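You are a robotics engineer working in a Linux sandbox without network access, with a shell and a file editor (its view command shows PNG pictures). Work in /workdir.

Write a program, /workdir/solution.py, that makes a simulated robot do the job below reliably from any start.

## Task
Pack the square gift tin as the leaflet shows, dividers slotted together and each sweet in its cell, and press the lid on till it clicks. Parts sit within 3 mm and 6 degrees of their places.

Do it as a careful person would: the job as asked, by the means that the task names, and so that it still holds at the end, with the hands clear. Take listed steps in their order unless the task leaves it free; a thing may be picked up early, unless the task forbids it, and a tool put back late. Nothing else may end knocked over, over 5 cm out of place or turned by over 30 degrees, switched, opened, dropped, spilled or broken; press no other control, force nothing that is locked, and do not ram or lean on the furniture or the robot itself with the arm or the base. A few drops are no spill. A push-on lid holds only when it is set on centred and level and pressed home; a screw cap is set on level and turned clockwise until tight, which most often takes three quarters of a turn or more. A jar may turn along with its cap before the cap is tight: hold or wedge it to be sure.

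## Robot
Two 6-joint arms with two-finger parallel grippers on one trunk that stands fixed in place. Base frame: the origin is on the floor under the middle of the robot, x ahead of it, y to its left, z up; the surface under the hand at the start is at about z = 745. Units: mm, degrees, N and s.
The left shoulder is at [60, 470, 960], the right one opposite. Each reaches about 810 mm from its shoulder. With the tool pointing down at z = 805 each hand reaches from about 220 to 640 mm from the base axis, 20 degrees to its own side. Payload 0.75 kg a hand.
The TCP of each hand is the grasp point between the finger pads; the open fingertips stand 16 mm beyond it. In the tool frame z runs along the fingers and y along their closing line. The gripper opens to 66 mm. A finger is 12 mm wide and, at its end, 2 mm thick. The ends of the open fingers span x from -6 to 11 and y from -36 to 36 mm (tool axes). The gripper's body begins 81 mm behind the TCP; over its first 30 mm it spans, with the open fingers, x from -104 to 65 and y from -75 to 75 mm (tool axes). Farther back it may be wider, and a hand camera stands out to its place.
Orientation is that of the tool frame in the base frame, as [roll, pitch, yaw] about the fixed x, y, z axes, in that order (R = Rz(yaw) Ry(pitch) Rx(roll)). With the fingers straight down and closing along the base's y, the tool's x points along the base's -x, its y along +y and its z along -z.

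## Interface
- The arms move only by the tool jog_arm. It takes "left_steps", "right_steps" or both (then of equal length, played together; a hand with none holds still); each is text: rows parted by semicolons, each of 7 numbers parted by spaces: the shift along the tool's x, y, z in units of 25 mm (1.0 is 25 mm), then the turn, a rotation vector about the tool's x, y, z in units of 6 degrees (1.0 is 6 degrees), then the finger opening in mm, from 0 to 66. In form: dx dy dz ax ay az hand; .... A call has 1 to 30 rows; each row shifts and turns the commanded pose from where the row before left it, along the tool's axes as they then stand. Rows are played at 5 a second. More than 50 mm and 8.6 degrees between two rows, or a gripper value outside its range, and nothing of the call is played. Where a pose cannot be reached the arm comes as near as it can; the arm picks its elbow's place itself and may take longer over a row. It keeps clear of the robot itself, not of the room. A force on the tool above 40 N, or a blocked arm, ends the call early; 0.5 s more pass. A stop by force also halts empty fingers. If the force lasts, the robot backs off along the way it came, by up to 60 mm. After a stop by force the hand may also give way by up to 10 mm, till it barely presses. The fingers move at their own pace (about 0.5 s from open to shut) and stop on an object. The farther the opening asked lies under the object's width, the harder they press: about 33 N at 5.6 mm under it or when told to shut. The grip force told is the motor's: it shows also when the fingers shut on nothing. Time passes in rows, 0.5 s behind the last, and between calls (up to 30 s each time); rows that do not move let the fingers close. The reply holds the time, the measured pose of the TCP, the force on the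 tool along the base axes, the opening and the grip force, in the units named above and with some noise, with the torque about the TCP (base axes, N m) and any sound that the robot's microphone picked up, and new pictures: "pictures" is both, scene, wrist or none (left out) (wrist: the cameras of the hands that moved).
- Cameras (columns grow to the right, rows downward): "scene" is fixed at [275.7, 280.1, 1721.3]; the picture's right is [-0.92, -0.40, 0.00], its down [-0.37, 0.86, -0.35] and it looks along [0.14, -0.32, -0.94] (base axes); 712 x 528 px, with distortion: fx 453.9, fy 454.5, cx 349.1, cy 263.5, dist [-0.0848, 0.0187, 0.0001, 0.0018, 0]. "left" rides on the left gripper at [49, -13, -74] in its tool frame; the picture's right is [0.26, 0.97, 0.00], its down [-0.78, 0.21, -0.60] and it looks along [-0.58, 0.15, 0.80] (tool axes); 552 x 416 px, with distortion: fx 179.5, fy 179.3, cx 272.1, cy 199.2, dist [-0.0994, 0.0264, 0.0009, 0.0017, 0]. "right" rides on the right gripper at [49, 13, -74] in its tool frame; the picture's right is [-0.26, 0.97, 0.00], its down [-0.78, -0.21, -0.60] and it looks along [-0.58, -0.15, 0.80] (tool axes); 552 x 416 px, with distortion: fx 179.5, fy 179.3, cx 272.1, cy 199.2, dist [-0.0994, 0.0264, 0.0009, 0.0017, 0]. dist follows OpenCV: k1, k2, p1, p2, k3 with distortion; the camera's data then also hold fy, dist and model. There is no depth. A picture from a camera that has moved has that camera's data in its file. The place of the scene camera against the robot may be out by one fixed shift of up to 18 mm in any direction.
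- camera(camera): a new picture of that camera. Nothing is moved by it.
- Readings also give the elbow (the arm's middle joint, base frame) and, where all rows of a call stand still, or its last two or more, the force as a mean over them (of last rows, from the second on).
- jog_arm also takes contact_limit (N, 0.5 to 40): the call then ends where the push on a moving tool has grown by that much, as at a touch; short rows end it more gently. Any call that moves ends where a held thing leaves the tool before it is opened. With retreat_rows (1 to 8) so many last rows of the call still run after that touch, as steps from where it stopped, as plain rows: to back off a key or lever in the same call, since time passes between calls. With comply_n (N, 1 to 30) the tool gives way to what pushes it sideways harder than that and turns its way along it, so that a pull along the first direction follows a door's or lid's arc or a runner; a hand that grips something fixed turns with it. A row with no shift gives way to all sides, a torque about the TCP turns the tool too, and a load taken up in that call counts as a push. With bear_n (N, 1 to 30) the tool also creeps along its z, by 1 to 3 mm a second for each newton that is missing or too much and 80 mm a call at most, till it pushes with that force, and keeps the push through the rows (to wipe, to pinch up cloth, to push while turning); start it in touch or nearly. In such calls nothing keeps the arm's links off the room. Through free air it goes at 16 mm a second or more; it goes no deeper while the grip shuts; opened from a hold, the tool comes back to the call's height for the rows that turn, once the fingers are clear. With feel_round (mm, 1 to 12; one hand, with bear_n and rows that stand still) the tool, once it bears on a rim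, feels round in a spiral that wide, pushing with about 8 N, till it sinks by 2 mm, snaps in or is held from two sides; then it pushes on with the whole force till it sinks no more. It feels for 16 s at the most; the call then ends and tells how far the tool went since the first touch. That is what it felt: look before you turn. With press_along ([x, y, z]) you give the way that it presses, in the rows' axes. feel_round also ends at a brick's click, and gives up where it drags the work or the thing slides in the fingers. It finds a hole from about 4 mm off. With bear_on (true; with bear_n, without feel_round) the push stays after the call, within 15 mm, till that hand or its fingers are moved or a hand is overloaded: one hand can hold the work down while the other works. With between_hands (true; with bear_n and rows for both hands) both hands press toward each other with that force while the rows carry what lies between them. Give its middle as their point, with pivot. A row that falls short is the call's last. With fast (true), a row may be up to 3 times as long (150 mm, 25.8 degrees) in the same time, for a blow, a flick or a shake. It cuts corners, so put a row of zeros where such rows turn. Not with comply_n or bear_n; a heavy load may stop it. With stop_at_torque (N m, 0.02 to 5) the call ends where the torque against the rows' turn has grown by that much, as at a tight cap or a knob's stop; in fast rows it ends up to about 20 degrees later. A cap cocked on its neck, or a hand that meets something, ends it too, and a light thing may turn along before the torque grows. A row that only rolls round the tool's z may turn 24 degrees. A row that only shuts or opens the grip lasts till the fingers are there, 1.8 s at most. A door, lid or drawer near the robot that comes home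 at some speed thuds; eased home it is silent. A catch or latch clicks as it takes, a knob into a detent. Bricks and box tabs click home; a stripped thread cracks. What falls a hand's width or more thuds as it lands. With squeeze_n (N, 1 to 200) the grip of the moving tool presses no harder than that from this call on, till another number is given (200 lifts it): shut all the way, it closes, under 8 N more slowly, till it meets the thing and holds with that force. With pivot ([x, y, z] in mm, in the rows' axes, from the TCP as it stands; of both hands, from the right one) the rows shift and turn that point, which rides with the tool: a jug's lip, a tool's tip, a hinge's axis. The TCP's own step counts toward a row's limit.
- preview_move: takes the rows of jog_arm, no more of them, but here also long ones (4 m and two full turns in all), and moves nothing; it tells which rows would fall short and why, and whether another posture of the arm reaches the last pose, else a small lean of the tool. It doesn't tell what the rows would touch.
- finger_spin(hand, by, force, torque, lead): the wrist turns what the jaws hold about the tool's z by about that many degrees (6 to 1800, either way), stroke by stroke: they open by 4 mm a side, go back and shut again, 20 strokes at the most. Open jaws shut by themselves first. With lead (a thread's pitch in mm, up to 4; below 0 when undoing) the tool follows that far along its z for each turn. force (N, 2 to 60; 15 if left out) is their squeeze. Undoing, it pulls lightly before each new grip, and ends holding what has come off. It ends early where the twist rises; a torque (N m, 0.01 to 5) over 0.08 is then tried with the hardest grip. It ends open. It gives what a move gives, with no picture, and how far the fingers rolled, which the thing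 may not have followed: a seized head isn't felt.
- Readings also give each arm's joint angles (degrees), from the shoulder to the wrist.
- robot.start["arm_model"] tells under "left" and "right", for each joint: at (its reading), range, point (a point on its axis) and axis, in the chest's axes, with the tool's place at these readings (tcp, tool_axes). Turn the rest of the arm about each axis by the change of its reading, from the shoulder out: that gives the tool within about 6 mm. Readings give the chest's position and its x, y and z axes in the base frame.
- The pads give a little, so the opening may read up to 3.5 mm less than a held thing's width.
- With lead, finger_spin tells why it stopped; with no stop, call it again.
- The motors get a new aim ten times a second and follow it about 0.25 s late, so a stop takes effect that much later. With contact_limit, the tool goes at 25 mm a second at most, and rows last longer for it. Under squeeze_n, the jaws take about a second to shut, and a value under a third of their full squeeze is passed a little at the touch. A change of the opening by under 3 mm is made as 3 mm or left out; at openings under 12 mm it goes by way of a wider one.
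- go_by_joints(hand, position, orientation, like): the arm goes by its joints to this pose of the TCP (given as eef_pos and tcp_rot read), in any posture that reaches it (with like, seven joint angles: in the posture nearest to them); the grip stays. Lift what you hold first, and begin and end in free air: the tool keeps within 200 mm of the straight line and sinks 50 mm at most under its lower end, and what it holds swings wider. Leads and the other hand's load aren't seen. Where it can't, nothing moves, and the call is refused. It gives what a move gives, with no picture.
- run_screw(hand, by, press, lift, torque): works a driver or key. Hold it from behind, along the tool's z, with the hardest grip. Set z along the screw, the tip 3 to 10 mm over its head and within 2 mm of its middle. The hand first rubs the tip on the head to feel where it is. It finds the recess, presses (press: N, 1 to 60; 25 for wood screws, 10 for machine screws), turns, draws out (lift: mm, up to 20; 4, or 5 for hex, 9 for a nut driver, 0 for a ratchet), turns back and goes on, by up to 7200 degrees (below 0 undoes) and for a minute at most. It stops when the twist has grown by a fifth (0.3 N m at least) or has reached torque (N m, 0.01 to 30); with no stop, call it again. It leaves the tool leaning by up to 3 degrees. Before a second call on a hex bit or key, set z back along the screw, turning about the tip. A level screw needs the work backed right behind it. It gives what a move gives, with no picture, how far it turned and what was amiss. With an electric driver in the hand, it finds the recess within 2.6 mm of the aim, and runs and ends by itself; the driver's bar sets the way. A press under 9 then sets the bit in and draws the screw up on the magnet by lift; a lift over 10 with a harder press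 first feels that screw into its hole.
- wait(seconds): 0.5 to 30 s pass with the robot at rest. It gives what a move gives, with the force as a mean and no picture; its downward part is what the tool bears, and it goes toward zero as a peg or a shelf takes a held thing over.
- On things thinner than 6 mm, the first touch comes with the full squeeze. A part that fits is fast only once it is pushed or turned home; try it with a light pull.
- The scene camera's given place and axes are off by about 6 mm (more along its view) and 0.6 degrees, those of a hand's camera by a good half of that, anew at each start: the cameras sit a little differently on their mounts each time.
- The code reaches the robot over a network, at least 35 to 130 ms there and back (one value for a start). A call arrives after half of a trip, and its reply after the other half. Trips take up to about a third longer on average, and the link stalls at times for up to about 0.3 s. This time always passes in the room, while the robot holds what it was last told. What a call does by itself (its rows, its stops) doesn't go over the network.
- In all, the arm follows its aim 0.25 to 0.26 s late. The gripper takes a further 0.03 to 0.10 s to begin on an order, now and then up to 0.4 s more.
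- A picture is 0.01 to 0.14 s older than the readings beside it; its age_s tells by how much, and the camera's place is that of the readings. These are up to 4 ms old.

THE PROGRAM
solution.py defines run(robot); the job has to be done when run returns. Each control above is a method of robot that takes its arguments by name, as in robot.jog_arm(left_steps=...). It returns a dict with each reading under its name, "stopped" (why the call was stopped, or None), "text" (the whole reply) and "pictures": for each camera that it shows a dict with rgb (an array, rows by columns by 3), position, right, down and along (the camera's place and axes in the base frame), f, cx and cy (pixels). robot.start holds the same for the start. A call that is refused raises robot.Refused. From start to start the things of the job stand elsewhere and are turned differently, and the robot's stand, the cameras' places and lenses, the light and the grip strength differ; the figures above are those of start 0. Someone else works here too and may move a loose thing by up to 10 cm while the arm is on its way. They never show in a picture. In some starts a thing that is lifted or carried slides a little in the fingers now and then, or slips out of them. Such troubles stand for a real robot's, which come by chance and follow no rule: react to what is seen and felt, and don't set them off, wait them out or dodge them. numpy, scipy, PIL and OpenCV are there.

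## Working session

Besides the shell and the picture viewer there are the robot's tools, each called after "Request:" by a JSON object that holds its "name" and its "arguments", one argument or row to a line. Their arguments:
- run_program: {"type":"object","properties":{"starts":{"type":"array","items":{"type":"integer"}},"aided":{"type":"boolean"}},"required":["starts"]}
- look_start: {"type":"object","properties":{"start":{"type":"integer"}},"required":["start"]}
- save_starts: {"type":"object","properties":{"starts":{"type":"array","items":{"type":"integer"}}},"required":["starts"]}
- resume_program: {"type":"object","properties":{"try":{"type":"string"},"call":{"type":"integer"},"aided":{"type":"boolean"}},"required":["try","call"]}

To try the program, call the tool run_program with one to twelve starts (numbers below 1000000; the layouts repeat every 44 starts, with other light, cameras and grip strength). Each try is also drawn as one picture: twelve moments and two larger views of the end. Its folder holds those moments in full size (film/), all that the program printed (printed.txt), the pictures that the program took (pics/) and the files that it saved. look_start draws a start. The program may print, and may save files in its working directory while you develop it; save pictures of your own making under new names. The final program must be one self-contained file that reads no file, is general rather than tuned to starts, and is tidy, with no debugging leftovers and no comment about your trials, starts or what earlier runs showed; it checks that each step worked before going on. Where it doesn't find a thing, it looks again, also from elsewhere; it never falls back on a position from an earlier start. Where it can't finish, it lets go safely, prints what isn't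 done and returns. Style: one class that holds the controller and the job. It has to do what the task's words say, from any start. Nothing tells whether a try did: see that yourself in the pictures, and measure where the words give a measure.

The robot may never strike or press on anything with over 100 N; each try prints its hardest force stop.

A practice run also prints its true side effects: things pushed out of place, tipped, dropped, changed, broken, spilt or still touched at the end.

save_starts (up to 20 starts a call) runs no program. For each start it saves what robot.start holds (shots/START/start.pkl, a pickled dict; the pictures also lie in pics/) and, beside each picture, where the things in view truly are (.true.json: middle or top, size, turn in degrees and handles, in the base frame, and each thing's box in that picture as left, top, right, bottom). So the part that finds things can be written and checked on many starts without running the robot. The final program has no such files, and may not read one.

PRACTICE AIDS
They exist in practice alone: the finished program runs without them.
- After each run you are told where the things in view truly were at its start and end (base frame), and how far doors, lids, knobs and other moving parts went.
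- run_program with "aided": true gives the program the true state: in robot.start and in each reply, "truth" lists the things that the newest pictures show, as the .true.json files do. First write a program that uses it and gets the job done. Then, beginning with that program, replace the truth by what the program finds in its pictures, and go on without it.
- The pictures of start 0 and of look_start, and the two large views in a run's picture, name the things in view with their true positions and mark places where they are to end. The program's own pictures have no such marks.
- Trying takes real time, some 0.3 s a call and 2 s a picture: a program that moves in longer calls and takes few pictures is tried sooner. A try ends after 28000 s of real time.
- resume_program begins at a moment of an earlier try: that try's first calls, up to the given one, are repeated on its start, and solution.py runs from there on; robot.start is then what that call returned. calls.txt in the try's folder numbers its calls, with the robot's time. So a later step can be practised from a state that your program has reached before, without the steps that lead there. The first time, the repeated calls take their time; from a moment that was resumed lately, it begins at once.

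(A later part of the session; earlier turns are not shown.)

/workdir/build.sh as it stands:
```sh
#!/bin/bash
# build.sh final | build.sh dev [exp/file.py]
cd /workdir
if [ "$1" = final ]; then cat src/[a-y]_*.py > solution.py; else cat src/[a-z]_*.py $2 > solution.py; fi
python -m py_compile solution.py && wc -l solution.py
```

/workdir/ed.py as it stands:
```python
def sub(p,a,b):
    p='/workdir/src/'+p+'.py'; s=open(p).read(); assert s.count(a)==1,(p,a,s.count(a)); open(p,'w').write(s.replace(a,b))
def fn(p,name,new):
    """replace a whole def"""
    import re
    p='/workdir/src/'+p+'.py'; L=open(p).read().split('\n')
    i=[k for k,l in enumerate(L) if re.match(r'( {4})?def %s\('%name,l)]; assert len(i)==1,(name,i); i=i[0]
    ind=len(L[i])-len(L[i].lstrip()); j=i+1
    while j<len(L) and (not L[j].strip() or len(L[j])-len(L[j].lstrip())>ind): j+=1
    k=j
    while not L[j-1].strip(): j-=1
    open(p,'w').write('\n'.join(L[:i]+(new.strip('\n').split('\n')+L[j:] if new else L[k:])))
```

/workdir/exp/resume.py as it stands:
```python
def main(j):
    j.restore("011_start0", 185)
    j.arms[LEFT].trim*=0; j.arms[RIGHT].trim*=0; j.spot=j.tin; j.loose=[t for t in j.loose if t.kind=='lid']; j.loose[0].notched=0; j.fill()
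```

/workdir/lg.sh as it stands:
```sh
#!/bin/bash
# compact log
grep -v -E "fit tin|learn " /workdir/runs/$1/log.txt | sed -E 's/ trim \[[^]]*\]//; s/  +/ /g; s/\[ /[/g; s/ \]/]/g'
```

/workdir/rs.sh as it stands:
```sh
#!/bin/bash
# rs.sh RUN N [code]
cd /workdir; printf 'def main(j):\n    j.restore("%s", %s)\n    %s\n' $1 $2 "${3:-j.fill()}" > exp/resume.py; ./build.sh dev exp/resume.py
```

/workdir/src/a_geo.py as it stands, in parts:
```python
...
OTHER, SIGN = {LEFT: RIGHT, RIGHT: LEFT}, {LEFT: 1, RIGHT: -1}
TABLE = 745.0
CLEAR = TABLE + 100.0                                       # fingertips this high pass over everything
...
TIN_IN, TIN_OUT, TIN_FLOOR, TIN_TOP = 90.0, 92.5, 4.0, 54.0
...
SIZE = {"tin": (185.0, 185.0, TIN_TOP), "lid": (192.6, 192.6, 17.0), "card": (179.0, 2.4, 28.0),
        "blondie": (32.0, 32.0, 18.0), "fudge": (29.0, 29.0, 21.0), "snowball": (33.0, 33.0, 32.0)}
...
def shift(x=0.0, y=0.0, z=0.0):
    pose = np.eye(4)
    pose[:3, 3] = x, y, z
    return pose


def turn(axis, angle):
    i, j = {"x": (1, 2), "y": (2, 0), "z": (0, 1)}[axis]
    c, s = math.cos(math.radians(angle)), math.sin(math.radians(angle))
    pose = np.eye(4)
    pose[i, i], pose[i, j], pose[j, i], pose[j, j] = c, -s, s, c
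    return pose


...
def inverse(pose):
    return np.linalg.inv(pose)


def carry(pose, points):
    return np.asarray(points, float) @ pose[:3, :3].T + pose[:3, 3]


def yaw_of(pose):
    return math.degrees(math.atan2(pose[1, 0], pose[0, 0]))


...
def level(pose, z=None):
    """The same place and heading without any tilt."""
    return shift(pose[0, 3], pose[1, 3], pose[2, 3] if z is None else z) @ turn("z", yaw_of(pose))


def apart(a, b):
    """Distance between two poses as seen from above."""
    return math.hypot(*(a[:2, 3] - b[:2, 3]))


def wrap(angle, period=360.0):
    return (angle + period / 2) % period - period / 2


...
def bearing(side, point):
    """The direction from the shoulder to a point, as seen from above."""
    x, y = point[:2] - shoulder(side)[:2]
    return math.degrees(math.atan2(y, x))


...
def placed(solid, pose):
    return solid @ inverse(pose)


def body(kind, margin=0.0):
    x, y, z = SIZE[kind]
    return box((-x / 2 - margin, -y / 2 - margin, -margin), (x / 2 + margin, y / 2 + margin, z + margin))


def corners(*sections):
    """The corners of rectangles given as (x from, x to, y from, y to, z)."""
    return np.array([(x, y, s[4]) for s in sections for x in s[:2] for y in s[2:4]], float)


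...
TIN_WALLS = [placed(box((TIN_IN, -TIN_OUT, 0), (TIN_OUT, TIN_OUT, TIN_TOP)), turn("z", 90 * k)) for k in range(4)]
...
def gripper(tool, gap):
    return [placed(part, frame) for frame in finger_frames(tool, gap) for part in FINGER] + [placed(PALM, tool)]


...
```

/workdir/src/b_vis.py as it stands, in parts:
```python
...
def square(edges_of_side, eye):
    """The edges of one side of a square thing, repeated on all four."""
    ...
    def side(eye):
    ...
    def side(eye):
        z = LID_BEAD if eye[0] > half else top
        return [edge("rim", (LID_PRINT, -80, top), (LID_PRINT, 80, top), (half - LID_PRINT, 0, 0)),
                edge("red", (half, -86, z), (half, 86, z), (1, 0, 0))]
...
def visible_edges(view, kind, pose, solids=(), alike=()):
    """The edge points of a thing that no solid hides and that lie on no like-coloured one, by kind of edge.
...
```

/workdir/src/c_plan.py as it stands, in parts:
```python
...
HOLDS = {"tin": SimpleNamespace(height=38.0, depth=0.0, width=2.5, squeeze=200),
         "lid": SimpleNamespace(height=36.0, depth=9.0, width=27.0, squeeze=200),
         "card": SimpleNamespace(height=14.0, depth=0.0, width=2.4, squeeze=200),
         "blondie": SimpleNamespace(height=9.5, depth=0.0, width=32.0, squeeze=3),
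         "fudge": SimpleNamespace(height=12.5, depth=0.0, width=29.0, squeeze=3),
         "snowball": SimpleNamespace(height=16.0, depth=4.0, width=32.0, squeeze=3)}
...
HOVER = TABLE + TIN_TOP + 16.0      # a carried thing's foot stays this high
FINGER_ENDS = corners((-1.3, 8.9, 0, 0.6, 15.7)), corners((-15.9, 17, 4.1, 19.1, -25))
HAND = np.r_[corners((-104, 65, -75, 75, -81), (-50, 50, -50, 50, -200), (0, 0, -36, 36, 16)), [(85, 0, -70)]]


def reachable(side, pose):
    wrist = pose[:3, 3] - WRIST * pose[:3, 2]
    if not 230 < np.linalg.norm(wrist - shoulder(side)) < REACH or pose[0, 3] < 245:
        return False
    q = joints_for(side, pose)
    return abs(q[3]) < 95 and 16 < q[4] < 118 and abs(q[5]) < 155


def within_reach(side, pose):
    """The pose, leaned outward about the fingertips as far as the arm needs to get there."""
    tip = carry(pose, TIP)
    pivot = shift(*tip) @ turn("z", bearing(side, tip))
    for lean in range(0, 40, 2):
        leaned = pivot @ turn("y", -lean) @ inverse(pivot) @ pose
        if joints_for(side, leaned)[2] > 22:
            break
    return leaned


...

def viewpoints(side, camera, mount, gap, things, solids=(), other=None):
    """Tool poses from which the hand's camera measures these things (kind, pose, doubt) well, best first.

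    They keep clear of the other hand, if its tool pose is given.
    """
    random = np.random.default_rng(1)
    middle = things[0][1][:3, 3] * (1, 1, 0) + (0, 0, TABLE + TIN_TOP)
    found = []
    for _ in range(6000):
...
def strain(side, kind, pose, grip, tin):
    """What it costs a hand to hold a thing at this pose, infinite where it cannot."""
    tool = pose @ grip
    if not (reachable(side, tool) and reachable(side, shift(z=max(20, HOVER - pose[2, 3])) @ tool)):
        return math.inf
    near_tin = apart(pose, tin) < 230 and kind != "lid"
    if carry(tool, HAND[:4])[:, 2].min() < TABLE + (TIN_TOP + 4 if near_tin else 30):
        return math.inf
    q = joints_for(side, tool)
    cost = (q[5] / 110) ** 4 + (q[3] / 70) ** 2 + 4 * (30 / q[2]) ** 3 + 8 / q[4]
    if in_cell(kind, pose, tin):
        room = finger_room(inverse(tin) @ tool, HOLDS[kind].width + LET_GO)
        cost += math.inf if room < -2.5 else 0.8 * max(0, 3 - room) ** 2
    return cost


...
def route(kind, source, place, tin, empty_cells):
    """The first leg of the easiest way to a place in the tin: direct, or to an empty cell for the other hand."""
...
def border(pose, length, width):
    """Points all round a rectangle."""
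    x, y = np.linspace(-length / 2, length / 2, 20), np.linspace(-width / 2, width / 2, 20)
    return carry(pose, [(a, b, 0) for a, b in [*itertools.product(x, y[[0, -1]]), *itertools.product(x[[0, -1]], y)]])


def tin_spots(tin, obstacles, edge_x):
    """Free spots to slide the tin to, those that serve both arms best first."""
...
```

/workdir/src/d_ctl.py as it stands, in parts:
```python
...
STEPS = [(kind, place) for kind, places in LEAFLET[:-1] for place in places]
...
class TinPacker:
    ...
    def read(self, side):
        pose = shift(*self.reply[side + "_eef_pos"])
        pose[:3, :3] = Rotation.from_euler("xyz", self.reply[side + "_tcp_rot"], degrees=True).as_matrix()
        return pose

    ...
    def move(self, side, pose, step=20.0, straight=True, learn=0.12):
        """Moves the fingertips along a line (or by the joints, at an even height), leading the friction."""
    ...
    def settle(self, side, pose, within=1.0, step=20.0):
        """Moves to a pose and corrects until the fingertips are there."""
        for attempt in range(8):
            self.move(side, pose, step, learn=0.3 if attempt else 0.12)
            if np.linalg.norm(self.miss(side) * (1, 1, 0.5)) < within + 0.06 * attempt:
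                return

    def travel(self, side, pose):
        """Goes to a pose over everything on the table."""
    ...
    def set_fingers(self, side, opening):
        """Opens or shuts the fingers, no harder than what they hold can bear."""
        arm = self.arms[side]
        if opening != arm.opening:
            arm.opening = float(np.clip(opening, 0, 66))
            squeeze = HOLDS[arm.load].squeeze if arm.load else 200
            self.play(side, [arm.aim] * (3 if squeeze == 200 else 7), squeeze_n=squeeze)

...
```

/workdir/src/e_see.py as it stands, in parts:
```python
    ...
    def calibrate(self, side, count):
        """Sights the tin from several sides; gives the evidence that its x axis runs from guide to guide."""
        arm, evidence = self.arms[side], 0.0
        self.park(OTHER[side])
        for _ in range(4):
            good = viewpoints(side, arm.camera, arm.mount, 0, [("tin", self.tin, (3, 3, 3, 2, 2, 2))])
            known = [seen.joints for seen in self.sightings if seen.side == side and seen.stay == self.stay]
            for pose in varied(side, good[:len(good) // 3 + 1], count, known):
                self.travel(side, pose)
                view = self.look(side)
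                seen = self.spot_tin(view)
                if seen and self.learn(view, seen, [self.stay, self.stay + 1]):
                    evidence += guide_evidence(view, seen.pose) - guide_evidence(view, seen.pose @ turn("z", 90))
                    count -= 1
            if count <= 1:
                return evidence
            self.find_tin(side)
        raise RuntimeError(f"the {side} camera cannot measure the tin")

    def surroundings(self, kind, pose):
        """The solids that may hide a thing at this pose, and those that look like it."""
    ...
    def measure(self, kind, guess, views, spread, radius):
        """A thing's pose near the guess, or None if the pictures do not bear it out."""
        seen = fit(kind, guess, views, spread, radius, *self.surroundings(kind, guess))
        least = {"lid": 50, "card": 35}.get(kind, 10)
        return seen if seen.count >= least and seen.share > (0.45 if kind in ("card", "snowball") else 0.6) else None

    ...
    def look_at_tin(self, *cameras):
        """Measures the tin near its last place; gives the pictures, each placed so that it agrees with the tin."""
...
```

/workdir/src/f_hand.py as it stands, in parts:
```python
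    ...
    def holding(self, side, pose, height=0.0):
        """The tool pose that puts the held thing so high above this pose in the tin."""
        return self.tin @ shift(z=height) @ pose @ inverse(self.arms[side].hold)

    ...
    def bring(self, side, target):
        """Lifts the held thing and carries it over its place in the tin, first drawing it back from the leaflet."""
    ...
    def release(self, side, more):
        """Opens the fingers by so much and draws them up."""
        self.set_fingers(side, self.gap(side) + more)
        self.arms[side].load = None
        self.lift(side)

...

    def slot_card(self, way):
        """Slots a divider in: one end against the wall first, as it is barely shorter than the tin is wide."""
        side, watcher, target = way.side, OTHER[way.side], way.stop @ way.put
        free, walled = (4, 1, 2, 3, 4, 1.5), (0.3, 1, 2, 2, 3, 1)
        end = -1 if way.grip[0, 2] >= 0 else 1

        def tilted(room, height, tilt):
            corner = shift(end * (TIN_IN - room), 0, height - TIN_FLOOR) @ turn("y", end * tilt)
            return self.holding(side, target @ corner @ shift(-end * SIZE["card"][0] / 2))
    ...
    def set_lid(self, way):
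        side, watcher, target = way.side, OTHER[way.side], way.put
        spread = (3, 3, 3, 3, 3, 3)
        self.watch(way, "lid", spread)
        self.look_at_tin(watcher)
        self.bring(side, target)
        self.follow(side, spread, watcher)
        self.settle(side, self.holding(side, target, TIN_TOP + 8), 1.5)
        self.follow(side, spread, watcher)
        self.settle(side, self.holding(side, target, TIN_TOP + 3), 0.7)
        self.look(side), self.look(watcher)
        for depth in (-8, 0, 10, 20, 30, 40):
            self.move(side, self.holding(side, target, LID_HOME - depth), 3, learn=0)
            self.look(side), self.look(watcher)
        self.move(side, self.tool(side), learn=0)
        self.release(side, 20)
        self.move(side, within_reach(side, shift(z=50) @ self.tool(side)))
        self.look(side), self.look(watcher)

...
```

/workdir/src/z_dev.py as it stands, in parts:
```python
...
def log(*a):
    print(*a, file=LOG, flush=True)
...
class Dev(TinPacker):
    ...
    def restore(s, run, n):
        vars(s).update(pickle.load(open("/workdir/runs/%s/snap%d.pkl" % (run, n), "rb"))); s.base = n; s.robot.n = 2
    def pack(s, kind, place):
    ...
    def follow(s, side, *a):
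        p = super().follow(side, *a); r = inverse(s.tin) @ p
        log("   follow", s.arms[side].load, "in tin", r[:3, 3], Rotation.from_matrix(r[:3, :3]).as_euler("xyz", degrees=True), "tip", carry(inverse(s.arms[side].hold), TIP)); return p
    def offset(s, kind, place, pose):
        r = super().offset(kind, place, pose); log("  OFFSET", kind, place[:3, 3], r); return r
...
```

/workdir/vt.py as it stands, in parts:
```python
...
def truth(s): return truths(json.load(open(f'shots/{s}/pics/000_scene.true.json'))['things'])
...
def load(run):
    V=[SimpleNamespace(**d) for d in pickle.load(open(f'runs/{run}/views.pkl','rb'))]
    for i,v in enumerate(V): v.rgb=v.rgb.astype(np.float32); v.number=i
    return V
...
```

```bash
cd /workdir && python - <<'E'
from ed import *
fn('c_plan','viewpoints','''
def viewpoints(side, camera, mount, things, other=None):
    """Tool poses from which the shut hand's camera measures these things well, best first.

    Each thing is (kind, pose, doubt, solids that hide it, solids that look like it). The poses
    keep clear of the leaflet and of the other hand, if its tool pose is given.
    """
    random = np.random.default_rng(1)
    middle = things[0][1][:3, 3] * (1, 1, 0) + (0, 0, TABLE + TIN_TOP)
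    found = []
    for _ in range(9000):
        around, slant, way, swing, lean, spin = random.uniform((35, 0, 160, -50, 0, -130), (325, 62, 330, 50, 42, 130))
        eye = middle + way * (turn("z", around) @ turn("y", slant))[:3, 2]
        tool = (shift(*eye) @ turn("z", bearing(side, eye) + swing) @ turn("y", 180 - lean) @ turn("z", spin)
                @ shift(*-mount[:3, 3]))
        hand = carry(tool, HAND)
        x, y, z = carry(inverse(tool @ mount), middle)
        if not (abs(x) < z and -z < y < -0.1 * z and hand[:, 2].min() > CLEAR):
            continue
        if hand[:, 0].max() > max(590, middle[0] + 130) or not reachable(side, tool):
            continue
        if other is not None and (distance.cdist(hand, carry(other, HAND)).min() < 120 or apart(tool, other) < 150
                                  or SIGN[side] * (tool[1, 3] - other[1, 3]) < 60):
            continue
        view = SimpleNamespace(**{**vars(camera), "pose": tool @ mount, "hands": gripper(tool, 0)})
        worth = 0.0
        for kind, pose, doubt, solids, alike in things:
            edges = visible_edges(view, kind, pose, solids, alike)
            motion = np.concatenate([np.zeros((1, 6))] + [part.motion for part in edges])
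            worth += np.linalg.slogdet(motion.T @ motion + np.diag(1 / np.square(doubt)))[1] + 2 * math.log(len(motion))
        found.append((worth, tool))
        if len(found) == 300:
            break
    return [tool for _, tool in sorted(found, key=lambda item: -item[0])]
''')
sub('e_see','''viewpoints(side, arm.camera, arm.mount, 0, [("tin", self.tin, (3, 3, 3, 2, 2, 2))])''','''viewpoints(side, arm.camera, arm.mount, [("tin", self.tin, (3, 3, 3, 2, 2, 2), [], [])])''')
E
cat > t12.py <<'E'
from vt import *
exec(open('src/c_plan.py').read()); exec(open('src/d_ctl.py').read().split('class ')[0])
S=pickle.load(open('runs/015_start0/snap230.pkl','rb')); arms=S['arms']
for s in map(int,sys.argv[1:]):
    T=truth(s); tin=T['tin'][0]; pts=[border(T['lid'][0],194,194)]+[border(c,182,24) for c in T['card']]
    sw=[p[:2,3] for k in('fudge','blondie','snowball') for p in T.get(k,[])]
    m,sz,a=cv2.minAreaRect(np.float32(sw)); pts.append(border(shift(*m,TABLE)@turn('z',a),sz[0]+82,sz[1]+82)); pts=np.concatenate(pts)
    edge=np.r_[pts,border(tin,186,186)][:,0].min()-5
    tin=next(tin_spots(tin,pts,edge)); o='%d (%d,%d,%d)'%(s,*tin[:2,3],wrap(yaw_of(tin),180)); alike=[]
    for (k,place),src in zip(STEPS[:4],T['card']):
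        way=route('card',src,place,tin,[]); t=time.time()
        walls=[placed(w,tin) for w in TIN_WALLS]; things=[]
        for h in (50,0):
            p=shift(z=h)@tin@place@way.put; hand=gripper(p@way.grip,2)
            things.append(('card',p,(4,.05,2,.05,4,.05),hand+walls,alike))
        things.append(('tin',tin,(3,3,.3,.1,.1,2),hand+alike,[]))
        w=OTHER[way.side]; a=arms[w]; P=viewpoints(w,a.camera,a.mount,things,shift(z=30)@p@way.grip)
        if not P: o+=' NONE'; continue
        e=carry(inverse(p),(P[0]@a.mount)[:3,3]); o+=' | %s %d az%.0f el%.0f d%.0f'%(way.side[0],len(P),np.degrees(np.arctan2(abs(e[1]),abs(e[0]))),np.degrees(np.arctan2(e[2]-50,np.hypot(*e[:2]))),np.linalg.norm(e-(0,0,50)))
        v=SimpleNamespace(**{**vars(a.camera),'pose':P[0]@a.mount,'hands':gripper(P[0],0)})
        for k,p,d,so,al in things[:2]:
            M=np.concatenate([np.zeros((1,6))]+[x.motion for x in visible_edges(v,k,p,so,al)]); C=inverse(M.T@M+np.diag(1/np.square((4,.7,2,2,4,.4))))
            o+=' n%d %s'%(len(M),np.sqrt(np.diag(C))[[0,2,4]].round(1))
        alike=alike+[placed(body('card',1.5),tin@place)]
    print(o,'%.1fs'%(time.time()-t),flush=True)
E
python t12.py 0 2 4 9 10 13 27
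```

```text
0 (353,-9,0) | l 3 az85 el36 d326 n107 [0.3 0.4 0.3] n107 [0.3 0.6 0.4] | l 1 az78 el37 d326 n53 [0.7 0.7 0.4] n77 [0.7 0.7 0.5] | l 1 az12 el37 d326 n26 [2.3 1.6 1.7] n13 [4.  1.8 2.6] NONE 0.8s
2 (350,95,-90) NONE NONE | l 1 az85 el36 d326 n107 [0.3 0.4 0.3] n107 [0.3 0.6 0.4] NONE 0.9s
4 (444,36,0) | l 2 az78 el37 d326 n96 [0.3 0.5 0.3] n87 [0.8 0.7 0.5] | l 4 az85 el36 d326 n71 [0.2 0.5 0.3] n107 [0.2 0.5 0.4] | l 1 az12 el37 d326 n26 [2.2 1.6 1.6] n13 [4.  1.8 2.6] | l 1 az12 el30 d327 n30 [3.  1.4 1.2] n4 [4.  1.8 3.7] 0.7sTraceback (most recent call last):
  File "/workdir/t12.py", line 14, in <module>
    p=shift(z=h)@tin@place@way.put; hand=gripper(p@way.grip,2)
                           ^^^^^^^
AttributeError: 'types.SimpleNamespace' object has no attribute 'put'
```

```bash
cd /workdir && python - <<'E'
from ed import *
sub('c_plan','''    for _ in range(9000):
        around, slant, way, swing, lean, spin = random.uniform((35, 0, 160, -50, 0, -130), (325, 62, 330, 50, 42, 130))
        eye = middle + way * (turn("z", around) @ turn("y", slant))[:3, 2]
        tool = (shift(*eye) @ turn("z", bearing(side, eye) + swing) @ turn("y", 180 - lean) @ turn("z", spin)
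                @ shift(*-mount[:3, 3]))
        hand = carry(tool, HAND)
        x, y, z = carry(inverse(tool @ mount), middle)
        if not (abs(x) < z and -z < y < -0.1 * z and hand[:, 2].min() > CLEAR):
            continue
        if hand[:, 0].max() > max(590, middle[0] + 130) or not reachable(side, tool):
            continue
''','''    for _ in range(9000):
        swing, lean, spin, way, across, up = random.uniform((-70, 0, -150, 160, -42, 12), (70, 44, 150, 330, 42, 40))
        tool = turn("z", bearing(side, middle) + swing) @ turn("y", 180 - lean) @ turn("z", spin)
        sight = tool @ mount @ turn("x", up) @ turn("y", across)
        tool = shift(*middle - carry(sight, (0, 0, way))) @ tool
        hand = carry(tool, HAND)
        if hand[:, 2].min() < CLEAR or hand[:, 0].max() > max(590, middle[0] + 130) or not reachable(side, tool):
            continue
''')
E
sed -i "s/way=route('card',src,place,tin,\[\]); t=time.time()/way=route('card',src,place,tin,[]); t=time.time()\n        if way.cost==math.inf: o+=' UNREACH'; continue/" t12.py
python t12.py 0 2 4 9 10 13 27
```

```text
0 (353,-9,0) | l 24 az85 el31 d328 n108 [0.2 0.3 0.3] n107 [0.3 0.5 0.3] | l 30 az88 el34 d327 n61 [0.3 0.5 0.3] n107 [0.3 0.5 0.4] | l 9 az23 el27 d324 n56 [1.7 0.8 0.4] n15 [2.4 1.3 1.7] | l 7 az18 el27 d324 n46 [2.  0.9 0.7] n8 [3.  1.5 3.1] 1.1s
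2 (350,95,-90) | l 3 az18 el27 d324 n87 [1.7 0.9 0.4] n43 [3.3 1.2 1.1] | l 2 az24 el30 d329 n89 [1.3 0.8 0.4] n36 [4.  1.2 1.3] | l 21 az83 el34 d327 n94 [0.3 0.4 0.3] n98 [0.3 0.5 0.4] | l 24 az81 el27 d314 n103 [0.2 0.3 0.2] n94 [0.2 0.4 0.3] 1.1s
4 (444,36,0) | l 16 az90 el27 d314 n109 [0.3 0.3 0.2] n107 [0.3 0.4 0.3] | l 19 az77 el31 d328 n71 [0.2 0.4 0.3] n61 [0.3 0.6 0.4] | l 14 az57 el36 d317 n91 [0.4 0.5 0.3] n69 [1.1 0.8 0.5] | l 3 az14 el30 d329 n38 [2.6 1.2 1. ] n6 [4.  1.7 3.6] 1.0s
9 (347,-93,-90) | l 44 az28 el27 d324 n91 [1.1 0.6 0.3] n55 [2.1 0.9 0.8] | l 31 az19 el23 d325 n88 [1.6 0.7 0.3] n44 [2.9 1.1 1. ] UNREACH | l 34 az81 el31 d328 n103 [0.2 0.3 0.3] n95 [0.3 0.5 0.3] 1.4s
10 (450,34,-90) | l 15 az57 el32 d327 n105 [0.3 0.5 0.3] n84 [1.1 0.7 0.4] | l 3 az13 el30 d329 n77 [2.2 1.3 1. ] n26 [4.  1.6 2.5] | l 19 az76 el33 d318 n99 [0.2 0.4 0.3] n93 [0.3 0.5 0.4] | l 17 az89 el27 d314 n105 [0.3 0.3 0.2] n98 [0.3 0.4 0.3] 1.0s
13 (355,89,0) | l 24 az81 el27 d314 n108 [0.2 0.3 0.2] n107 [0.2 0.4 0.3] | l 21 az83 el34 d327 n62 [0.3 0.5 0.3] n107 [0.3 0.5 0.4] | l 3 az18 el27 d324 n49 [2.  0.9 0.6] n6 [3.3 1.5 3.1] | l 2 az23 el30 d329 n51 [1.7 0.8 0.6] n10 [4.  1.3 2. ] 0.8s
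27 (402,8,0) | l 29 az88 el34 d327 n97 [0.3 0.4 0.3] n107 [0.3 0.5 0.4] | l 27 az82 el31 d328 n107 [0.2 0.3 0.3] n107 [0.3 0.5 0.3] | l 4 az21 el27 d324 n52 [1.8 0.8 0.5] n14 [2.6 1.3 1.8] | l 7 az26 el27 d324 n60 [1.6 0.7 0.4] n18 [2.2 1.2 1.6] 1.1s
```

```bash
cd /workdir && python - <<'E'
import cv2,numpy as np
a=cv2.imread('runs/015_start0/film/10_498s.png'); print(a.shape)
b=cv2.imread('shots/4/pics/000_scene.png')[120:320,420:620]; b=cv2.resize(b,(a.shape[0],a.shape[0]),interpolation=cv2.INTER_CUBIC)
cv2.imwrite('v/a.png',np.hstack([a,b]))
E
```

```text
(400, 640, 3)
```

View /workdir/v/a.png

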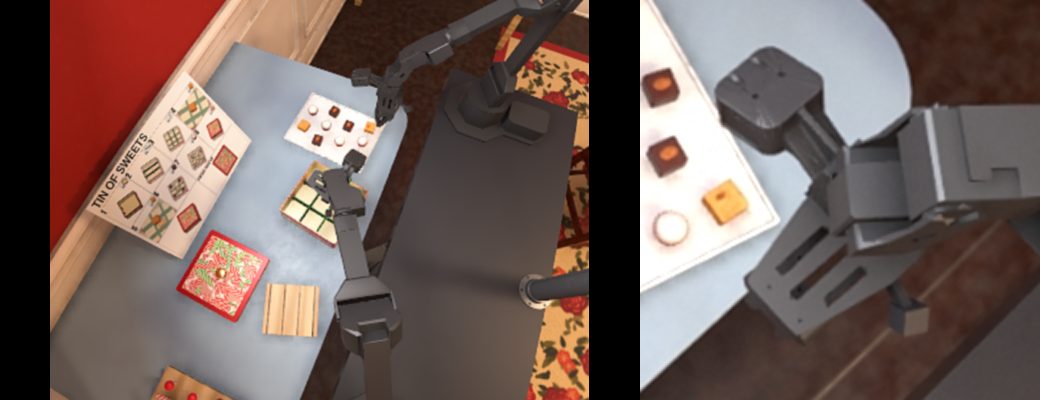

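```bash
cd /workdir && python - <<'E'
from ed import *
sub('c_plan','''HAND = np.r_[corners((-104, 65, -75, 75, -81), (-50, 50, -50, 50, -200), (0, 0, -36, 36, 16)), [(85, 0, -70)]]
''','''HAND_BODY = corners((-28, 28, -75, 75, -81), (-104, 65, -26, 26, -81), (45, 60, -25, 25, -68),
                    (-112, 40, -26, 26, -145), (-45, 45, -45, 45, -220))
HAND = np.r_[HAND_BODY, corners((-6, 11, -20, 20, 16))]
DIRECTIONS = np.array([(turn("z", around) @ turn("y", slant))[:3, 2]
                       for around in range(0, 360, 15) for slant in range(30, 151, 20)])


def clearance(points, others):
    """The width of the gap between two convex clouds of points."""
    return ((points @ DIRECTIONS.T).min(0) - (others @ DIRECTIONS.T).max(0)).max()
''')
sub('c_plan','HAND[:4]','HAND_BODY')
sub('c_plan','''        if other is not None and (distance.cdist(hand, carry(other, HAND)).min() < 120 or apart(tool, other) < 150
                                  or SIGN[side] * (tool[1, 3] - other[1, 3]) < 60):
''','''        if other is not None and (clearance(hand, other) < 45 or SIGN[side] * (hand - other.mean(0))[:, 1].mean() < 60):
''')
sub('c_plan','''keep clear of the leaflet and of the other hand, if its tool pose is given.''','''keep clear of the leaflet and of the other hand, if that is given as a cloud of points.''')
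E
sed -i "s/things,shift(z=30)@p@way.grip)/things,np.concatenate([carry(shift(z=h)@p@turn('y',b),np.r_[carry(way.grip,HAND),corners((-90,90,-1,1,28))]) for h in (0,70) for b in (-5,5)]))/" t12.py
python t12.py 0 2 4 9 10 13 27
```

```text
0 (353,-9,0) | l 300 az87 el23 d239 n108 [0.3 0.2 0.2] n108 [0.2 0.3 0.3] | l 300 az82 el33 d297 n57 [0.2 0.5 0.3] n107 [0.2 0.5 0.4] | l 179 az61 el29 d261 n99 [0.3 0.3 0.2] n71 [1.  0.6 0.4] | l 128 az50 el34 d277 n81 [0.5 0.5 0.3] n62 [1.3 0.8 0.5] 2.3s
2 (350,95,-90) | l 89 az55 el29 d261 n106 [0.4 0.4 0.2] n87 [1.1 0.6 0.4] | l 86 az41 el25 d265 n104 [0.6 0.4 0.2] n75 [1.7 0.7 0.4] | l 300 az68 el31 d266 n78 [0.1 0.4 0.3] n91 [0.2 0.5 0.3] | l 300 az82 el23 d239 n107 [0.2 0.2 0.2] n96 [0.2 0.3 0.3] 3.6s
4 (444,36,0) | l 300 az88 el23 d239 n109 [0.3 0.2 0.2] n108 [0.3 0.3 0.3] | l 278 az76 el32 d283 n71 [0.1 0.4 0.3] n92 [0.8 0.6 0.4] | l 300 az71 el32 d253 n101 [0.3 0.3 0.2] n93 [0.3 0.5 0.3] | l 175 az44 el22 d263 n62 [1.4 0.4 0.2] n39 [1.4 0.6 0.4] 2.6s
9 (347,-93,-90) | l 300 az61 el27 d245 n75 [1.1 0.4 0.3] n89 [1.  0.6 0.4] | l 236 az68 el35 d289 n105 [0.3 0.4 0.3] n103 [0.4 0.6 0.4] UNREACH | l 300 az89 el23 d239 n106 [0.3 0.2 0.2] n96 [0.3 0.3 0.3] 3.7s
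10 (450,34,-90) | l 300 az71 el32 d253 n107 [0.3 0.3 0.2] n106 [0.3 0.5 0.3] | l 187 az45 el22 d263 n71 [0.6 0.3 0.2] n72 [1.4 0.6 0.3] | l 273 az76 el32 d283 n100 [0.1 0.3 0.2] n78 [0.8 0.6 0.4] | l 300 az88 el23 d239 n107 [0.3 0.2 0.2] n96 [0.3 0.3 0.3] 3.3s
13 (355,89,0) | l 300 az83 el23 d239 n109 [0.2 0.2 0.2] n107 [0.2 0.3 0.3] | l 300 az68 el31 d266 n46 [0.2 0.5 0.3] n106 [0.2 0.5 0.3] | l 94 az56 el29 d261 n96 [0.4 0.4 0.2] n65 [1.1 0.7 0.4] | l 83 az54 el34 d277 n84 [0.4 0.5 0.3] n67 [1.1 0.8 0.5] 1.6s
27 (402,8,0) | l 300 az78 el32 d283 n108 [0.1 0.3 0.2] n95 [0.2 0.5 0.3] | l 300 az90 el23 d239 n108 [0.3 0.2 0.2] n108 [0.3 0.3 0.3] | l 125 az63 el31 d257 n92 [0.3 0.4 0.3] n74 [0.9 0.6 0.4] | l 258 az69 el32 d253 n99 [0.3 0.3 0.2] n91 [0.3 0.5 0.3] 3.5s
```

```bash
cd /workdir && python - <<'E'
from ed import *
fn('f_hand','watch','''
    def watch(self, way, kind, doubt, heights):
        """Takes the free hand to where its camera sees a thing at these heights over its place in the tin."""
        side, arm = OTHER[way.side], self.arms[OTHER[way.side]]
        target, things = self.tin @ way.stop @ way.put, []
        for height in heights:
            pose = shift(z=height) @ target
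            solids, alike = self.surroundings(kind, pose)
            things.append((kind, pose, doubt, solids + gripper(pose @ way.grip, HOLDS[kind].width), alike))
        things.append(("tin", self.tin, (3, 3, 0.3, 0.1, 0.1, 2),
                       gripper(things[0][1] @ way.grip, HOLDS[kind].width) + [placed(body(kind), things[0][1])], []))
        x, y, z = SIZE[kind]
        other = np.r_[carry(way.grip, HAND), corners((-x / 2, x / 2, -y / 2, y / 2, z))]
        swept = [carry(level(target, z) @ turn("y", tilt), other) for z in (target[2, 3], HOVER) for tilt in (-5, 5)]
        poses = viewpoints(side, arm.camera, arm.mount, things, np.concatenate(swept))
        if not poses:
            raise RuntimeError("there is no place to watch from")
        self.set_fingers(side, 0)
        self.travel(side, poses[0])
''')
fn('f_hand','slot_card','''
    def enter_card(self, way):
        """Gets a divider past the rim. It is barely shorter than the tin is wide, so one end goes in
        first and keeps pushing the wall while the other end follows."""
        side, watcher, target = way.side, OTHER[way.side], way.stop @ way.put
        end = -1 if way.grip[0, 2] >= 0 else 1

        def tilted(room, depth, tilt):
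            corner = shift(end * (TIN_IN - room), 0, TIN_TOP - TIN_FLOOR - depth) @ turn("y", end * tilt)
            return self.holding(side, target @ corner @ shift(-end * SIZE["card"][0] / 2))

        self.bring(side, target @ shift(-7 * end))
        self.follow(side, (5, 1, 2, 3, 4, 1.5), watcher)
        self.settle(side, tilted(8, 9, 7), 2, 8)
        before = self.tin @ target
        for room in (-2.5, -5.5, -8.5):
            self.move(side, tilted(room, 8, 5), 3, learn=0)
            self.look_at_tin(side)
            if end * (inverse(before) @ self.tin @ target)[0, 3] > 1.2:
                break
        pose = self.follow(side, (2, 1, 2, 2, 3, 1), watcher)
        self.arms[side].hold = self.arms[side].hold @ shift(-(inverse(self.tin @ target) @ pose)[0, 3])
        self.move(side, tilted(-4.5, 13, 1), 2, learn=0)

    def slot_card(self, way):
        """Lowers a divider into the guides, or into the slots of those that it crosses."""
        side, watcher, target = way.side, OTHER[way.side], way.stop @ way.put

        def off():
            return self.offset("card", target, self.follow(side, (1, 1, 2, 2, 3, 1), watcher))

        self.watch(way, "card", (4, 0.05, 2, 0.05, 4, 0.05), (50, 0))
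        self.enter_card(way)
        for attempt in range(4):
            _, _, height, _, pitch, _ = off()
            if TIN_FLOOR + height + TIN_IN * abs(math.radians(pitch)) > TIN_TOP - 3:
                raise RuntimeError("the divider hangs on the rim")
            self.settle(side, self.holding(side, target, 34), 0.9, 4)
            off()
            self.move(side, self.holding(side, target, 17), 3, learn=0)
            if off()[2] < 23:
                self.move(side, self.holding(side, target, -4 - attempt), 3, learn=0)
                if np.all(np.abs(off()) < (3, 2.5, 2.2, 5, 3, 1.5)):
                    self.move(side, shift(z=-2) @ self.tool(side), learn=0)
                    self.release(side, 12)
                    return
        raise RuntimeError("the divider has not gone home")
''')
sub('f_hand','''self.watch(way, "lid", spread)''','''self.watch(way, "lid", spread, (30,))''')
sub('e_see','''{"lid": 50, "card": 35}''','''{"lid": 50, "card": 25}''')
sub('f_hand','''        return self.tin @ shift(z=height) @ pose @ inverse(self.arms[side].hold)''','''        return within_reach(side, self.tin @ shift(z=height) @ pose @ inverse(self.arms[side].hold), 14)''')
sub('c_plan','''def within_reach(side, pose):
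    """The pose, leaned outward about the fingertips as far as the arm needs to get there."""''','''def within_reach(side, pose, bend=22):
    """The pose, leaned outward about the fingertips as far as it takes to keep the elbow so far bent."""''')
sub('c_plan','''[2] > 22:
            break''','''[2] > bend:
            break''')
sub('z_dev','''s.base = n; s.robot.n = 2''','''s.base = n''')
E
grep -n "" runs/015_start0/calls.txt | sed -n '184,192p;226,233p' | cut -c1-150; ls runs/015_start0/*.pkl
```

```text
184:184 341.4 s camera
185:185 341.6 s camera
186:186 341.6 s camera
187:187 341.7 s camera
188:188 343.1 s jog_arm
189:189 346.9 s jog_arm
190:190 348.6 s jog_arm
191:191 352.1 s jog_arm
192:192 352.2 s camera
226:226 400.8 s camera
227:227 400.9 s camera
228:228 402.5 s jog_arm
229:229 403.9 s jog_arm
230:230 406.2 s jog_arm
231:231 410.0 s jog_arm
232:232 411.4 s jog_arm
233:233 413.0 s jog_arm
runs/015_start0/plays.pkl
runs/015_start0/snap187.pkl
runs/015_start0/snap230.pkl
runs/015_start0/snap264.pkl
runs/015_start0/snap289.pkl
runs/015_start0/snap315.pkl
runs/015_start0/views.pkl
```

```bash
cd /workdir && ./rs.sh 015_start0 230
```

```text
1495 solution.py
```

Request:
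{"name": "resume_program", "arguments": {
  "try": "015_start0",
  "call": 230,
  "aided": true
}}

```text
start 0: the program ran to its end; ended at 1500 s after 687 calls; force stops 0; side effects: sw snow4 is still touched; picture: runs/016_start0/film.png
truly, at the start (base frame, mm): square gift tin middle [523.0, 1.0, 772.0], turned -34.0 degrees; card divider middle [297.0, 256.0, 767.0], turned -70.0 degrees; card divider middle [334.0, 270.0, 767.0], turned -70.0 degrees; card divider middle [372.0, 284.0, 767.0], turned -70.0 degrees; card divider middle [410.0, 297.0, 767.0], turned -70.0 degrees; pecan fudge square middle [360.0, -211.0, 762.0], turned -101.0 degrees; pecan fudge square middle [417.0, -307.0, 762.0], turned -94.0 degrees; pecan fudge square middle [488.0, -220.0, 762.0], turned -87.0 degrees; pecan fudge square middle [478.0, -340.0, 762.0], turned -101.0 degrees; snowball cookie middle [355.0, -271.0, 765.0], turned -94.0 degrees; snowball cookie middle [422.0, -244.0, 765.0], turned -87.0 degrees; snowball cookie middle [483.0, -280.0, 765.0], turned -101.0 degrees; snowball cookie middle [544.0, -317.0, 765.0], turned -94.0 degrees; blondie square middle [351.0, -330.0, 758.0], turned -87.0 degrees; blondie square middle [549.0, -253.0, 758.0], turned -101.0 degrees; square tin lid middle [565.0, 267.0, 767.0], turned -93.0 degrees
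truly, at the end (base frame, mm): square gift tin middle [387.0, -19.0, 772.0], turned -11.0 degrees; card divider middle [392.0, 11.0, 763.0], turned -11.0 degrees; card divider middle [380.0, -48.0, 763.0], turned -11.0 degrees; card divider middle [415.0, -24.0, 763.0], turned -101.0 degrees; card divider middle [357.0, -13.0, 763.0], turned -100.0 degrees; pecan fudge square middle [433.0, -90.0, 762.0], turned -11.0 degrees; pecan fudge square middle [317.0, -67.0, 762.0], turned -11.0 degrees; pecan fudge square middle [456.0, 28.0, 762.0], turned -11.0 degrees; pecan fudge square middle [338.0, 52.0, 762.0], turned 169.0 degrees; snowball cookie middle [328.0, -6.0, 854.0], turned -140.0 degrees; snowball cookie middle [327.0, -9.0, 765.0], turned -119.0 degrees; snowball cookie middle [446.0, -30.0, 765.0], turned -143.0 degrees; snowball cookie middle [398.0, 41.0, 765.0], turned -26.0 degrees; blondie square middle [386.0, -19.0, 776.0], turned -12.0 degrees; blondie square middle [387.0, -18.0, 758.0], turned -12.0 degrees; square tin lid middle [565.0, 267.0, 767.0], turned -93.0 degrees
#84 the blondie does not show in the fingers
#86 the blondie does not show in the fingers
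#88 the blondie does not show in the fingers
#529 the snowball does not come to sit in its place
#643 the snowball is not where it was
#684 the right arm stopped: stopped in row 5 (right hand): the held thing left the tool; the commanded pose is now the measured one
Traceback (most recent call last):
  File "solution.py", line 1487, in run
    try: main(job)
         ~~~~^^^^^
  File "solution.py", line 1495, in main
    j.fill()
    ~~~~~~^^
  File "solution.py", line 1411, in fill
    self.persist(self.pack, kind, place)
    ~~~~~~~~~~~~^^^^^^^^^^^^^^^^^^^^^^^^
  File "solution.py", line 1312, in persist
    return step(*arguments)
  File "solution.py", line 1468, in pack
    s.snap((kind, place[:3, 3])); super().pack(kind, place)
                                  ~~~~~~~~~~~~^^^^^^^^^^^^^
  File "solution.py", line 1396, in pack
    {"card": self.slot_card, "lid": self.set_lid}.get(kind, self.set_sweet)(way)
    ~~~~~~~~~~~~~~~~~~~~~~~~~~~~~~~~~~~~~~~~~~~~~~~~~~~~~~~~~~~~~~~~~~~~~~~^^^^^
  File "solution.py", line 1261, in set_sweet
    self.follow(side, spread)
    ~~~~~~~~~~~^^^^^^^^^^^^^^
  File "solution.py", line 1472, in follow
    p = super().follow(side, *a); r = inverse(s.tin) @ p
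  File "solution.py", line 1126, in follow
    raise RuntimeError(f"the {arm.load} does not show in the fingers")
RuntimeError: the snowball does not show in the fingers
calls 687 sim 1500 real 839
```

```bash
cd /workdir && ./lg.sh 016_start0 | cut -c1-150 | sed -n '18,125p'
```

```text
 #17 move r [475.1 -186.9 861.] miss [0.7 0.1 -0.3] F [3.9, 2.3, 0.5] gap 0.0
 #18 move l [404.6 292.2 829.4] miss [-1. 0.3 -1.3] F [-0.5, -0.2, -2.0] gap 1.5
 #19 move l [347.2 -31.5 829.3] miss [-0.7 0.1 0.3] F [1.2, -4.6, 0.3] gap 1.5
 fit card [2, 3] at [346.8 -28.7 816.8] -101.7 d [-2.2 -0.3 1.6 0.3 0.1 -0.1] n 78 0.75
 follow card in tin [31.27 6.23 72.18] [0.18 0.04 89.25] tip [2.69 0.36 12.79]
 #22 move l [348. -30.7 813.5] miss [1. 0.9 1.2] F [0.7, -1.4, -1.0] gap 1.5
 #23 move l [349.9 -21.1 811.4] miss [0.3 0.4 -0.1] F [-0.1, -0.6, -1.7] gap 1.5
 fit card [5, 6] at [350.1 -20. 798.] -100.9 d [0.8 0.1 -0.4 -0.3 0.3 0.1] n 89 0.79
 follow card in tin [29.51 0.39 53.32] [-0.22 -4.57 90.76] tip [1.8 0.18 13.23]
 #27 move l [350.5 -16.6 800.5] miss [0.8 -2.3 1.2] F [3.6, -5.2, 0.5] gap 1.5
 fit card [7, 8] at [351.2 -18. 788.5] -101.8 d [1. -0.1 0.1 0. 0. -0.1] n 76 0.70
 follow card in tin [27.89 1.47 43.7] [0.01 -1.11 90.57] tip [1.17 0.33 13.16]
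 OFFSET card [30. 0. 4.] [1.47 2.11 39.7 0.02 -1.11 0.57]
 #30 move l [349.5 -17.3 795.9] miss [0.2 -0.2 1.2] F [-1.7, 3.8, -1.1] gap 1.5
 fit card [9, 10] at [349.7 -16.6 783.3] -102.4 d [0.3 0.1 -0.6 0.2 -0.1 -0.1] n 77 0.71
 follow card in tin [29.47 1.36 38.98] [0.05 -0.5 89.71] tip [0.94 0.27 13.81]
 OFFSET card [30. 0. 4.] [1.36 0.53 34.98 0.05 -0.5 -0.29]
 #33 move l [349.6 -16.2 779.1] miss [0.7 -0.6 1.1] F [-1.5, 1.8, -1.1] gap 1.5
 fit card [11, 12] at [350.1 -16.9 766.4] -102.3 d [1.1 0.1 0. -0.1 -0.2 -0.] n 70 0.69
 follow card in tin [29.09 2.29 22.37] [-0.17 -0.36 89.8] tip [-0.14 0.19 13.79]
 OFFSET card [30. 0. 4.] [2.29 0.91 18.37 -0.17 -0.36 -0.2]
 #36 move l [350. -14.4 757.8] miss [1.2 -2.2 3.9] F [-2.5, 1.0, 1.8] gap 1.5
 fit card [13, 14] at [350.8 -17. 749.3] -102.2 d [0.2 -0.3 1.3 -0.3 -0.4 -0.1] n 59 0.65
 follow card in tin [28.18 2.84 5.03] [-0.06 -0.61 90.28] tip [-0.27 0.4 12.45]
 OFFSET card [30. 0. 4.] [2.84 1.82 1.03 -0.05 -0.61 0.28]
 #39 move l [351.2 -16.7 759.8] miss [-0.1 -0.4 2.1] F [-3.2, 5.4, -0.6] gap 1.5
 #40 fingers l (13.5,) {} 13.5 0.1
 #41 move l [351.7 -18.5 815.] miss [0.4 -0.5 0.3] F [0.2, -0.1, -0.6] gap 13.5
SNAP 271 ('blondie', array([0., 0., 4.])) t 467
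 #41 fingers r (0,) {} 0.0 25.7
 #42 move l [352.1 -19. 845.] miss [0.9 -0.7 0.3] F [0.7, -2.6, -0.3] gap 13.5
 #43 move l [360. 430. 1000.] miss [3.1 -0.1 0.2] F [1.8, 1.7, -0.8] gap 13.5
 #44 move r [518.5 -266.4 874.] miss [0.3 -0.9 -0.6] F [-2.4, -0.9, -1.1] gap 0.0
 fit blondie [15] at [538.9 -258.2 748.1] 78.0 d [0. -1.5 -0.9 -0. -0.1 3.] n 55 1.00
 #46 move r [427.6 -264.4 874.] miss [-0.2 -1.3 -2.3] F [2.6, 1.8, -0.2] gap 0.0
 fit blondie [16] at [339.1 -333. 748.5] 91.6 d [-3. 4.4 -0.5 0. 0. 16.6] n 39 1.00
 stock [('blondie', [539.0, -258.0], 78, 1.0), ('blondie', [339.0, -333.0], 92, 0.74)]
 PICK right blondie [539. -258.] [0. 0.] cost 4.1 lean 0 roll 0 0 yaw -12 turn 0
 #48 fingers r (48,) {} 47.7 0.1
 #49 move r [538.9 -258.2 845.] miss [-0.6 -1.5 0.1] F [-3.1, -2.4, -0.6] gap 47.7
 #50 move r [538.9 -258.2 802.1] miss [-0.3 -1.2 0.] F [1.1, -0.1, -0.4] gap 47.7
 fit blondie [17] at [538.2 -257.9 747.3] 78.5 d [0.2 0.8 -0.9 -0. -0. 0.5] n 66 1.00
 #51 fingers r (48.0,) {} 47.7 0.0
 #52 move r [538.2 -257.9 772.3] miss [0.4 -0.6 -1.3] F [-0.4, -0.5, -1.6] gap 47.7
 fit blondie [18] at [538.3 -258. 746.5] 78.3 d [-0. -0.1 -0.8 0. -0. -0.3] n 66 1.00
 #54 move r [538.3 -258. 756.] miss [-1.3 -0.3 -1.3] F [-2.9, -1.7, -0.8] gap 47.7
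 #55 move r [538.3 -258. 756.] miss [-0.3 0.1 -0.9] F [4.9, 2.6, -0.7] gap 47.7
 #56 fingers r (0,) {} 31.4 4.2
 #57 move r [538. -257.9 823.7] miss [-0.4 -0.7 -1.] F [-1.8, -0.5, -1.4] gap 31.4
 #58 move r [427.6 -258.6 822.7] miss [0.3 1.1 -1.] F [0.6, -0.2, -2.4] gap 31.4
 #59 move r [378.2 -20.6 823.2] miss [-1.1 1.8 0.8] F [0.9, 1.5, -0.3] gap 31.4
 fit blondie [19] at [378. -18.4 815.3] 78.1 d [0.2 -0.7 -0.1 -0.2 0.2 0.3] n 40 0.95
 follow blondie in tin [1.01 -1.64 70.39] [-0.73 0.31 -89.55] tip [-0.64 0.62 8.82]
 #61 move r [377.9 -20.7 795.7] miss [-2.5 -0.3 -2.1] F [-2.0, -1.7, -1.5] gap 31.4
 #62 move r [377.9 -20.7 795.7] miss [-0.9 -0.1 -3.3] F [2.8, 3.9, -0.9] gap 31.4
 #63 move r [377.9 -20.7 795.7] miss [-1. -1.5 0.1] F [-2.6, -3.3, -1.7] gap 31.4
 #64 move r [377.9 -20.7 795.7] miss [0.1 1. 0.9] F [3.4, 4.7, 0.0] gap 31.4
 fit blondie [20] at [378.6 -19. 787.4] 78.0 d [0. 0.1 -0.3 0.3 0.2 0.3] n 40 0.95
 follow blondie in tin [0.15 -1.21 42.66] [0.41 0.07 -89.73] tip [-0.71 0.54 9.12]
 #66 move r [377.8 -20.8 762.9] miss [0.7 -1. -2.8] F [2.6, 3.3, -0.9] gap 31.4
 #67 move r [377.8 -20.8 762.9] miss [0.2 -1.1 -1.3] F [0.3, -0.4, -0.6] gap 31.4
 #68 move r [377.8 -20.8 758.7] miss [-0.5 -1.8 -1.2] F [-0.7, -2.0, -0.8] gap 31.4
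 #69 move r [377.8 -20.8 758.7] miss [0.3 0.5 0.3] F [0.3, 0.3, -1.6] gap 31.4
 #70 fingers r (36.4,) {} 36.4 0.1
 #71 move r [378.3 -20. 815.] miss [0.6 0.4 -0.7] F [3.0, 5.5, -1.2] gap 36.4
 fit blondie [21] at [378.9 -19.6 748.6] 167.7 d [-0.3 -0.6 -0.2 -0. -0. 0.] n 65 0.98
 OFFSET blondie [0. 0. 4.] [0.02 -0.46 -0.25 0.03 -0.01 -0.02]
SNAP 302 ('blondie', array([0., 0., 22.])) t 523
 PICK right blondie [339. -333.] [0. 0.] cost 1.4 lean 4 roll 0 0 yaw 2 turn 0
 #73 fingers r (48,) {} 48.4 0.0
 #74 move r [378.2 -21.2 845.] miss [0.9 0.3 1.2] F [0.6, 3.1, -1.5] gap 48.4
 #75 move r [339.1 -333. 845.] miss [0.3 1.6 0.5] F [0.1, 0.2, -2.0] gap 48.4
 #76 move r [339.1 -333. 802.5] miss [0.5 0.4 0.9] F [-1.0, 0.0, -0.2] gap 48.4
 fit blondie [22] at [338.9 -332.7 747.8] 92.0 d [0.3 0.1 -0.7 -0. 0. 0.4] n 66 1.00
 #77 fingers r (48.0,) {} 48.4 0.0
 #78 move r [338.9 -332.7 772.8] miss [0.3 -0.8 1.3] F [-0.3, -0.8, -1.3] gap 48.4
 fit blondie [23] at [338.9 -332.7 747.] 92.2 d [0. 0. -0.8 0. -0. 0.2] n 66 1.00
 #80 move r [338.9 -332.7 756.5] miss [-0.1 0.2 1.7] F [-0.7, -1.0, -0.7] gap 48.4
 #81 fingers r (0,) {} 31.5 4.1
 #82 move r [339.1 -332.4 826.3] miss [-1.3 -0.3 -0.9] F [-2.0, -0.1, -1.8] gap 31.5
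 #83 move r [378.8 -20.1 826.1] miss [-2.2 0.4 1.8] F [-0.1, -0.1, -0.9] gap 31.5
 fit blondie [24] at [377.2 -19.3 816.8] 78.4 d [0.7 -0.5 0.1 -0.1 0.6 0.5] n 21 0.51
TROUBLE the blondie does not show in the fingers
SNAP 314 ('blondie', array([0., 0., 22.])) t 545
 #85 move r [378.6 -20.3 826.] miss [-0.4 1.3 2.7] F [-0.4, 3.2, -0.2] gap 31.5
 fit blondie [25] at [378.7 -18.4 817.7] 78.1 d [0.7 -0.4 0.3 -0.1 0.1 0.4] n 22 0.54
TROUBLE the blondie does not show in the fingers
SNAP 316 ('blondie', array([0., 0., 22.])) t 547
 #87 move r [378.3 -20.4 826.] miss [-0.1 0.9 1.2] F [-0.5, -1.2, -0.8] gap 31.5
 fit blondie [26] at [378.8 -19. 816.2] 78.3 d [0.7 -0.5 0.2 -0.3 0.4 0.5] n 22 0.54
TROUBLE the blondie does not show in the fingers
SNAP 318 ('blondie', array([0., 0., 22.])) t 548
 #89 move r [378.9 -20.2 826.] miss [-0.4 0.5 -1.1] F [2.9, 3.5, -0.9] gap 31.5
 fit blondie [27] at [379.1 -19.1 813.8] 77.9 d [0.7 -0.5 0.2 -0.1 0.4 0.1] n 26 0.63
 follow blondie in tin [-0.31 -1.37 68.96] [-0.08 0.24 -89.78] tip [-0.64 0.47 11.07]
 #91 move r [377.9 -20.9 797.9] miss [-0.3 0.7 -1.] F [1.3, 1.6, -1.8] gap 31.5
 fit blondie [28] at [378.3 -19.8 785.4] 78.6 d [-0.1 -0.1 -0.4 0.2 0.2 0.6] n 26 0.63
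 follow blondie in tin [0.54 -0.57 40.78] [0.26 0.31 -89.06] tip [-0.59 0.6 11.43]
 #93 move r [378. -20.9 783.1] miss [-0. 0.4 1.1] F [2.7, 3.2, 0.1] gap 31.5
 #94 move r [378. -20.9 778.9] miss [0.9 -0.5 0.6] F [0.3, 0.0, -0.9] gap 31.5
 #95 move r [378. -20.9 778.9] miss [0.9 -0.4 0.2] F [-1.7, -3.1, -1.0] gap 31.5
 #96 move r [378. -20.9 778.9] miss [-0.3 1.1 0.5] F [0.6, 0.8, -1.0] gap 31.5
 #97 move r [378. -20.9 778.9] miss [-1. -0.2 -1.1] F [1.7, 1.4, -0.8] gap 31.5
 #98 move r [378. -20.9 778.9] miss [1.1 1.5 1.1] F [2.4, 4.2, 0.5] gap 31.5
 #99 move r [378. -20.9 778.9] miss [-1.2 -0.8 -0.2] F [-1.7, -1.8, -0.8] gap 31.5
 #100 move r [378. -20.9 778.9] miss [0.9 0.7 0.8] F [2.1, 2.8, -0.3] gap 31.5
 #101 move r [378. -20.9 778.9] miss [-0.6 -1.4 -1.5] F [-2.1, -2.5, -1.8] gap 31.5
 #102 fingers r (36.5,) {} 36.5 0.1
```

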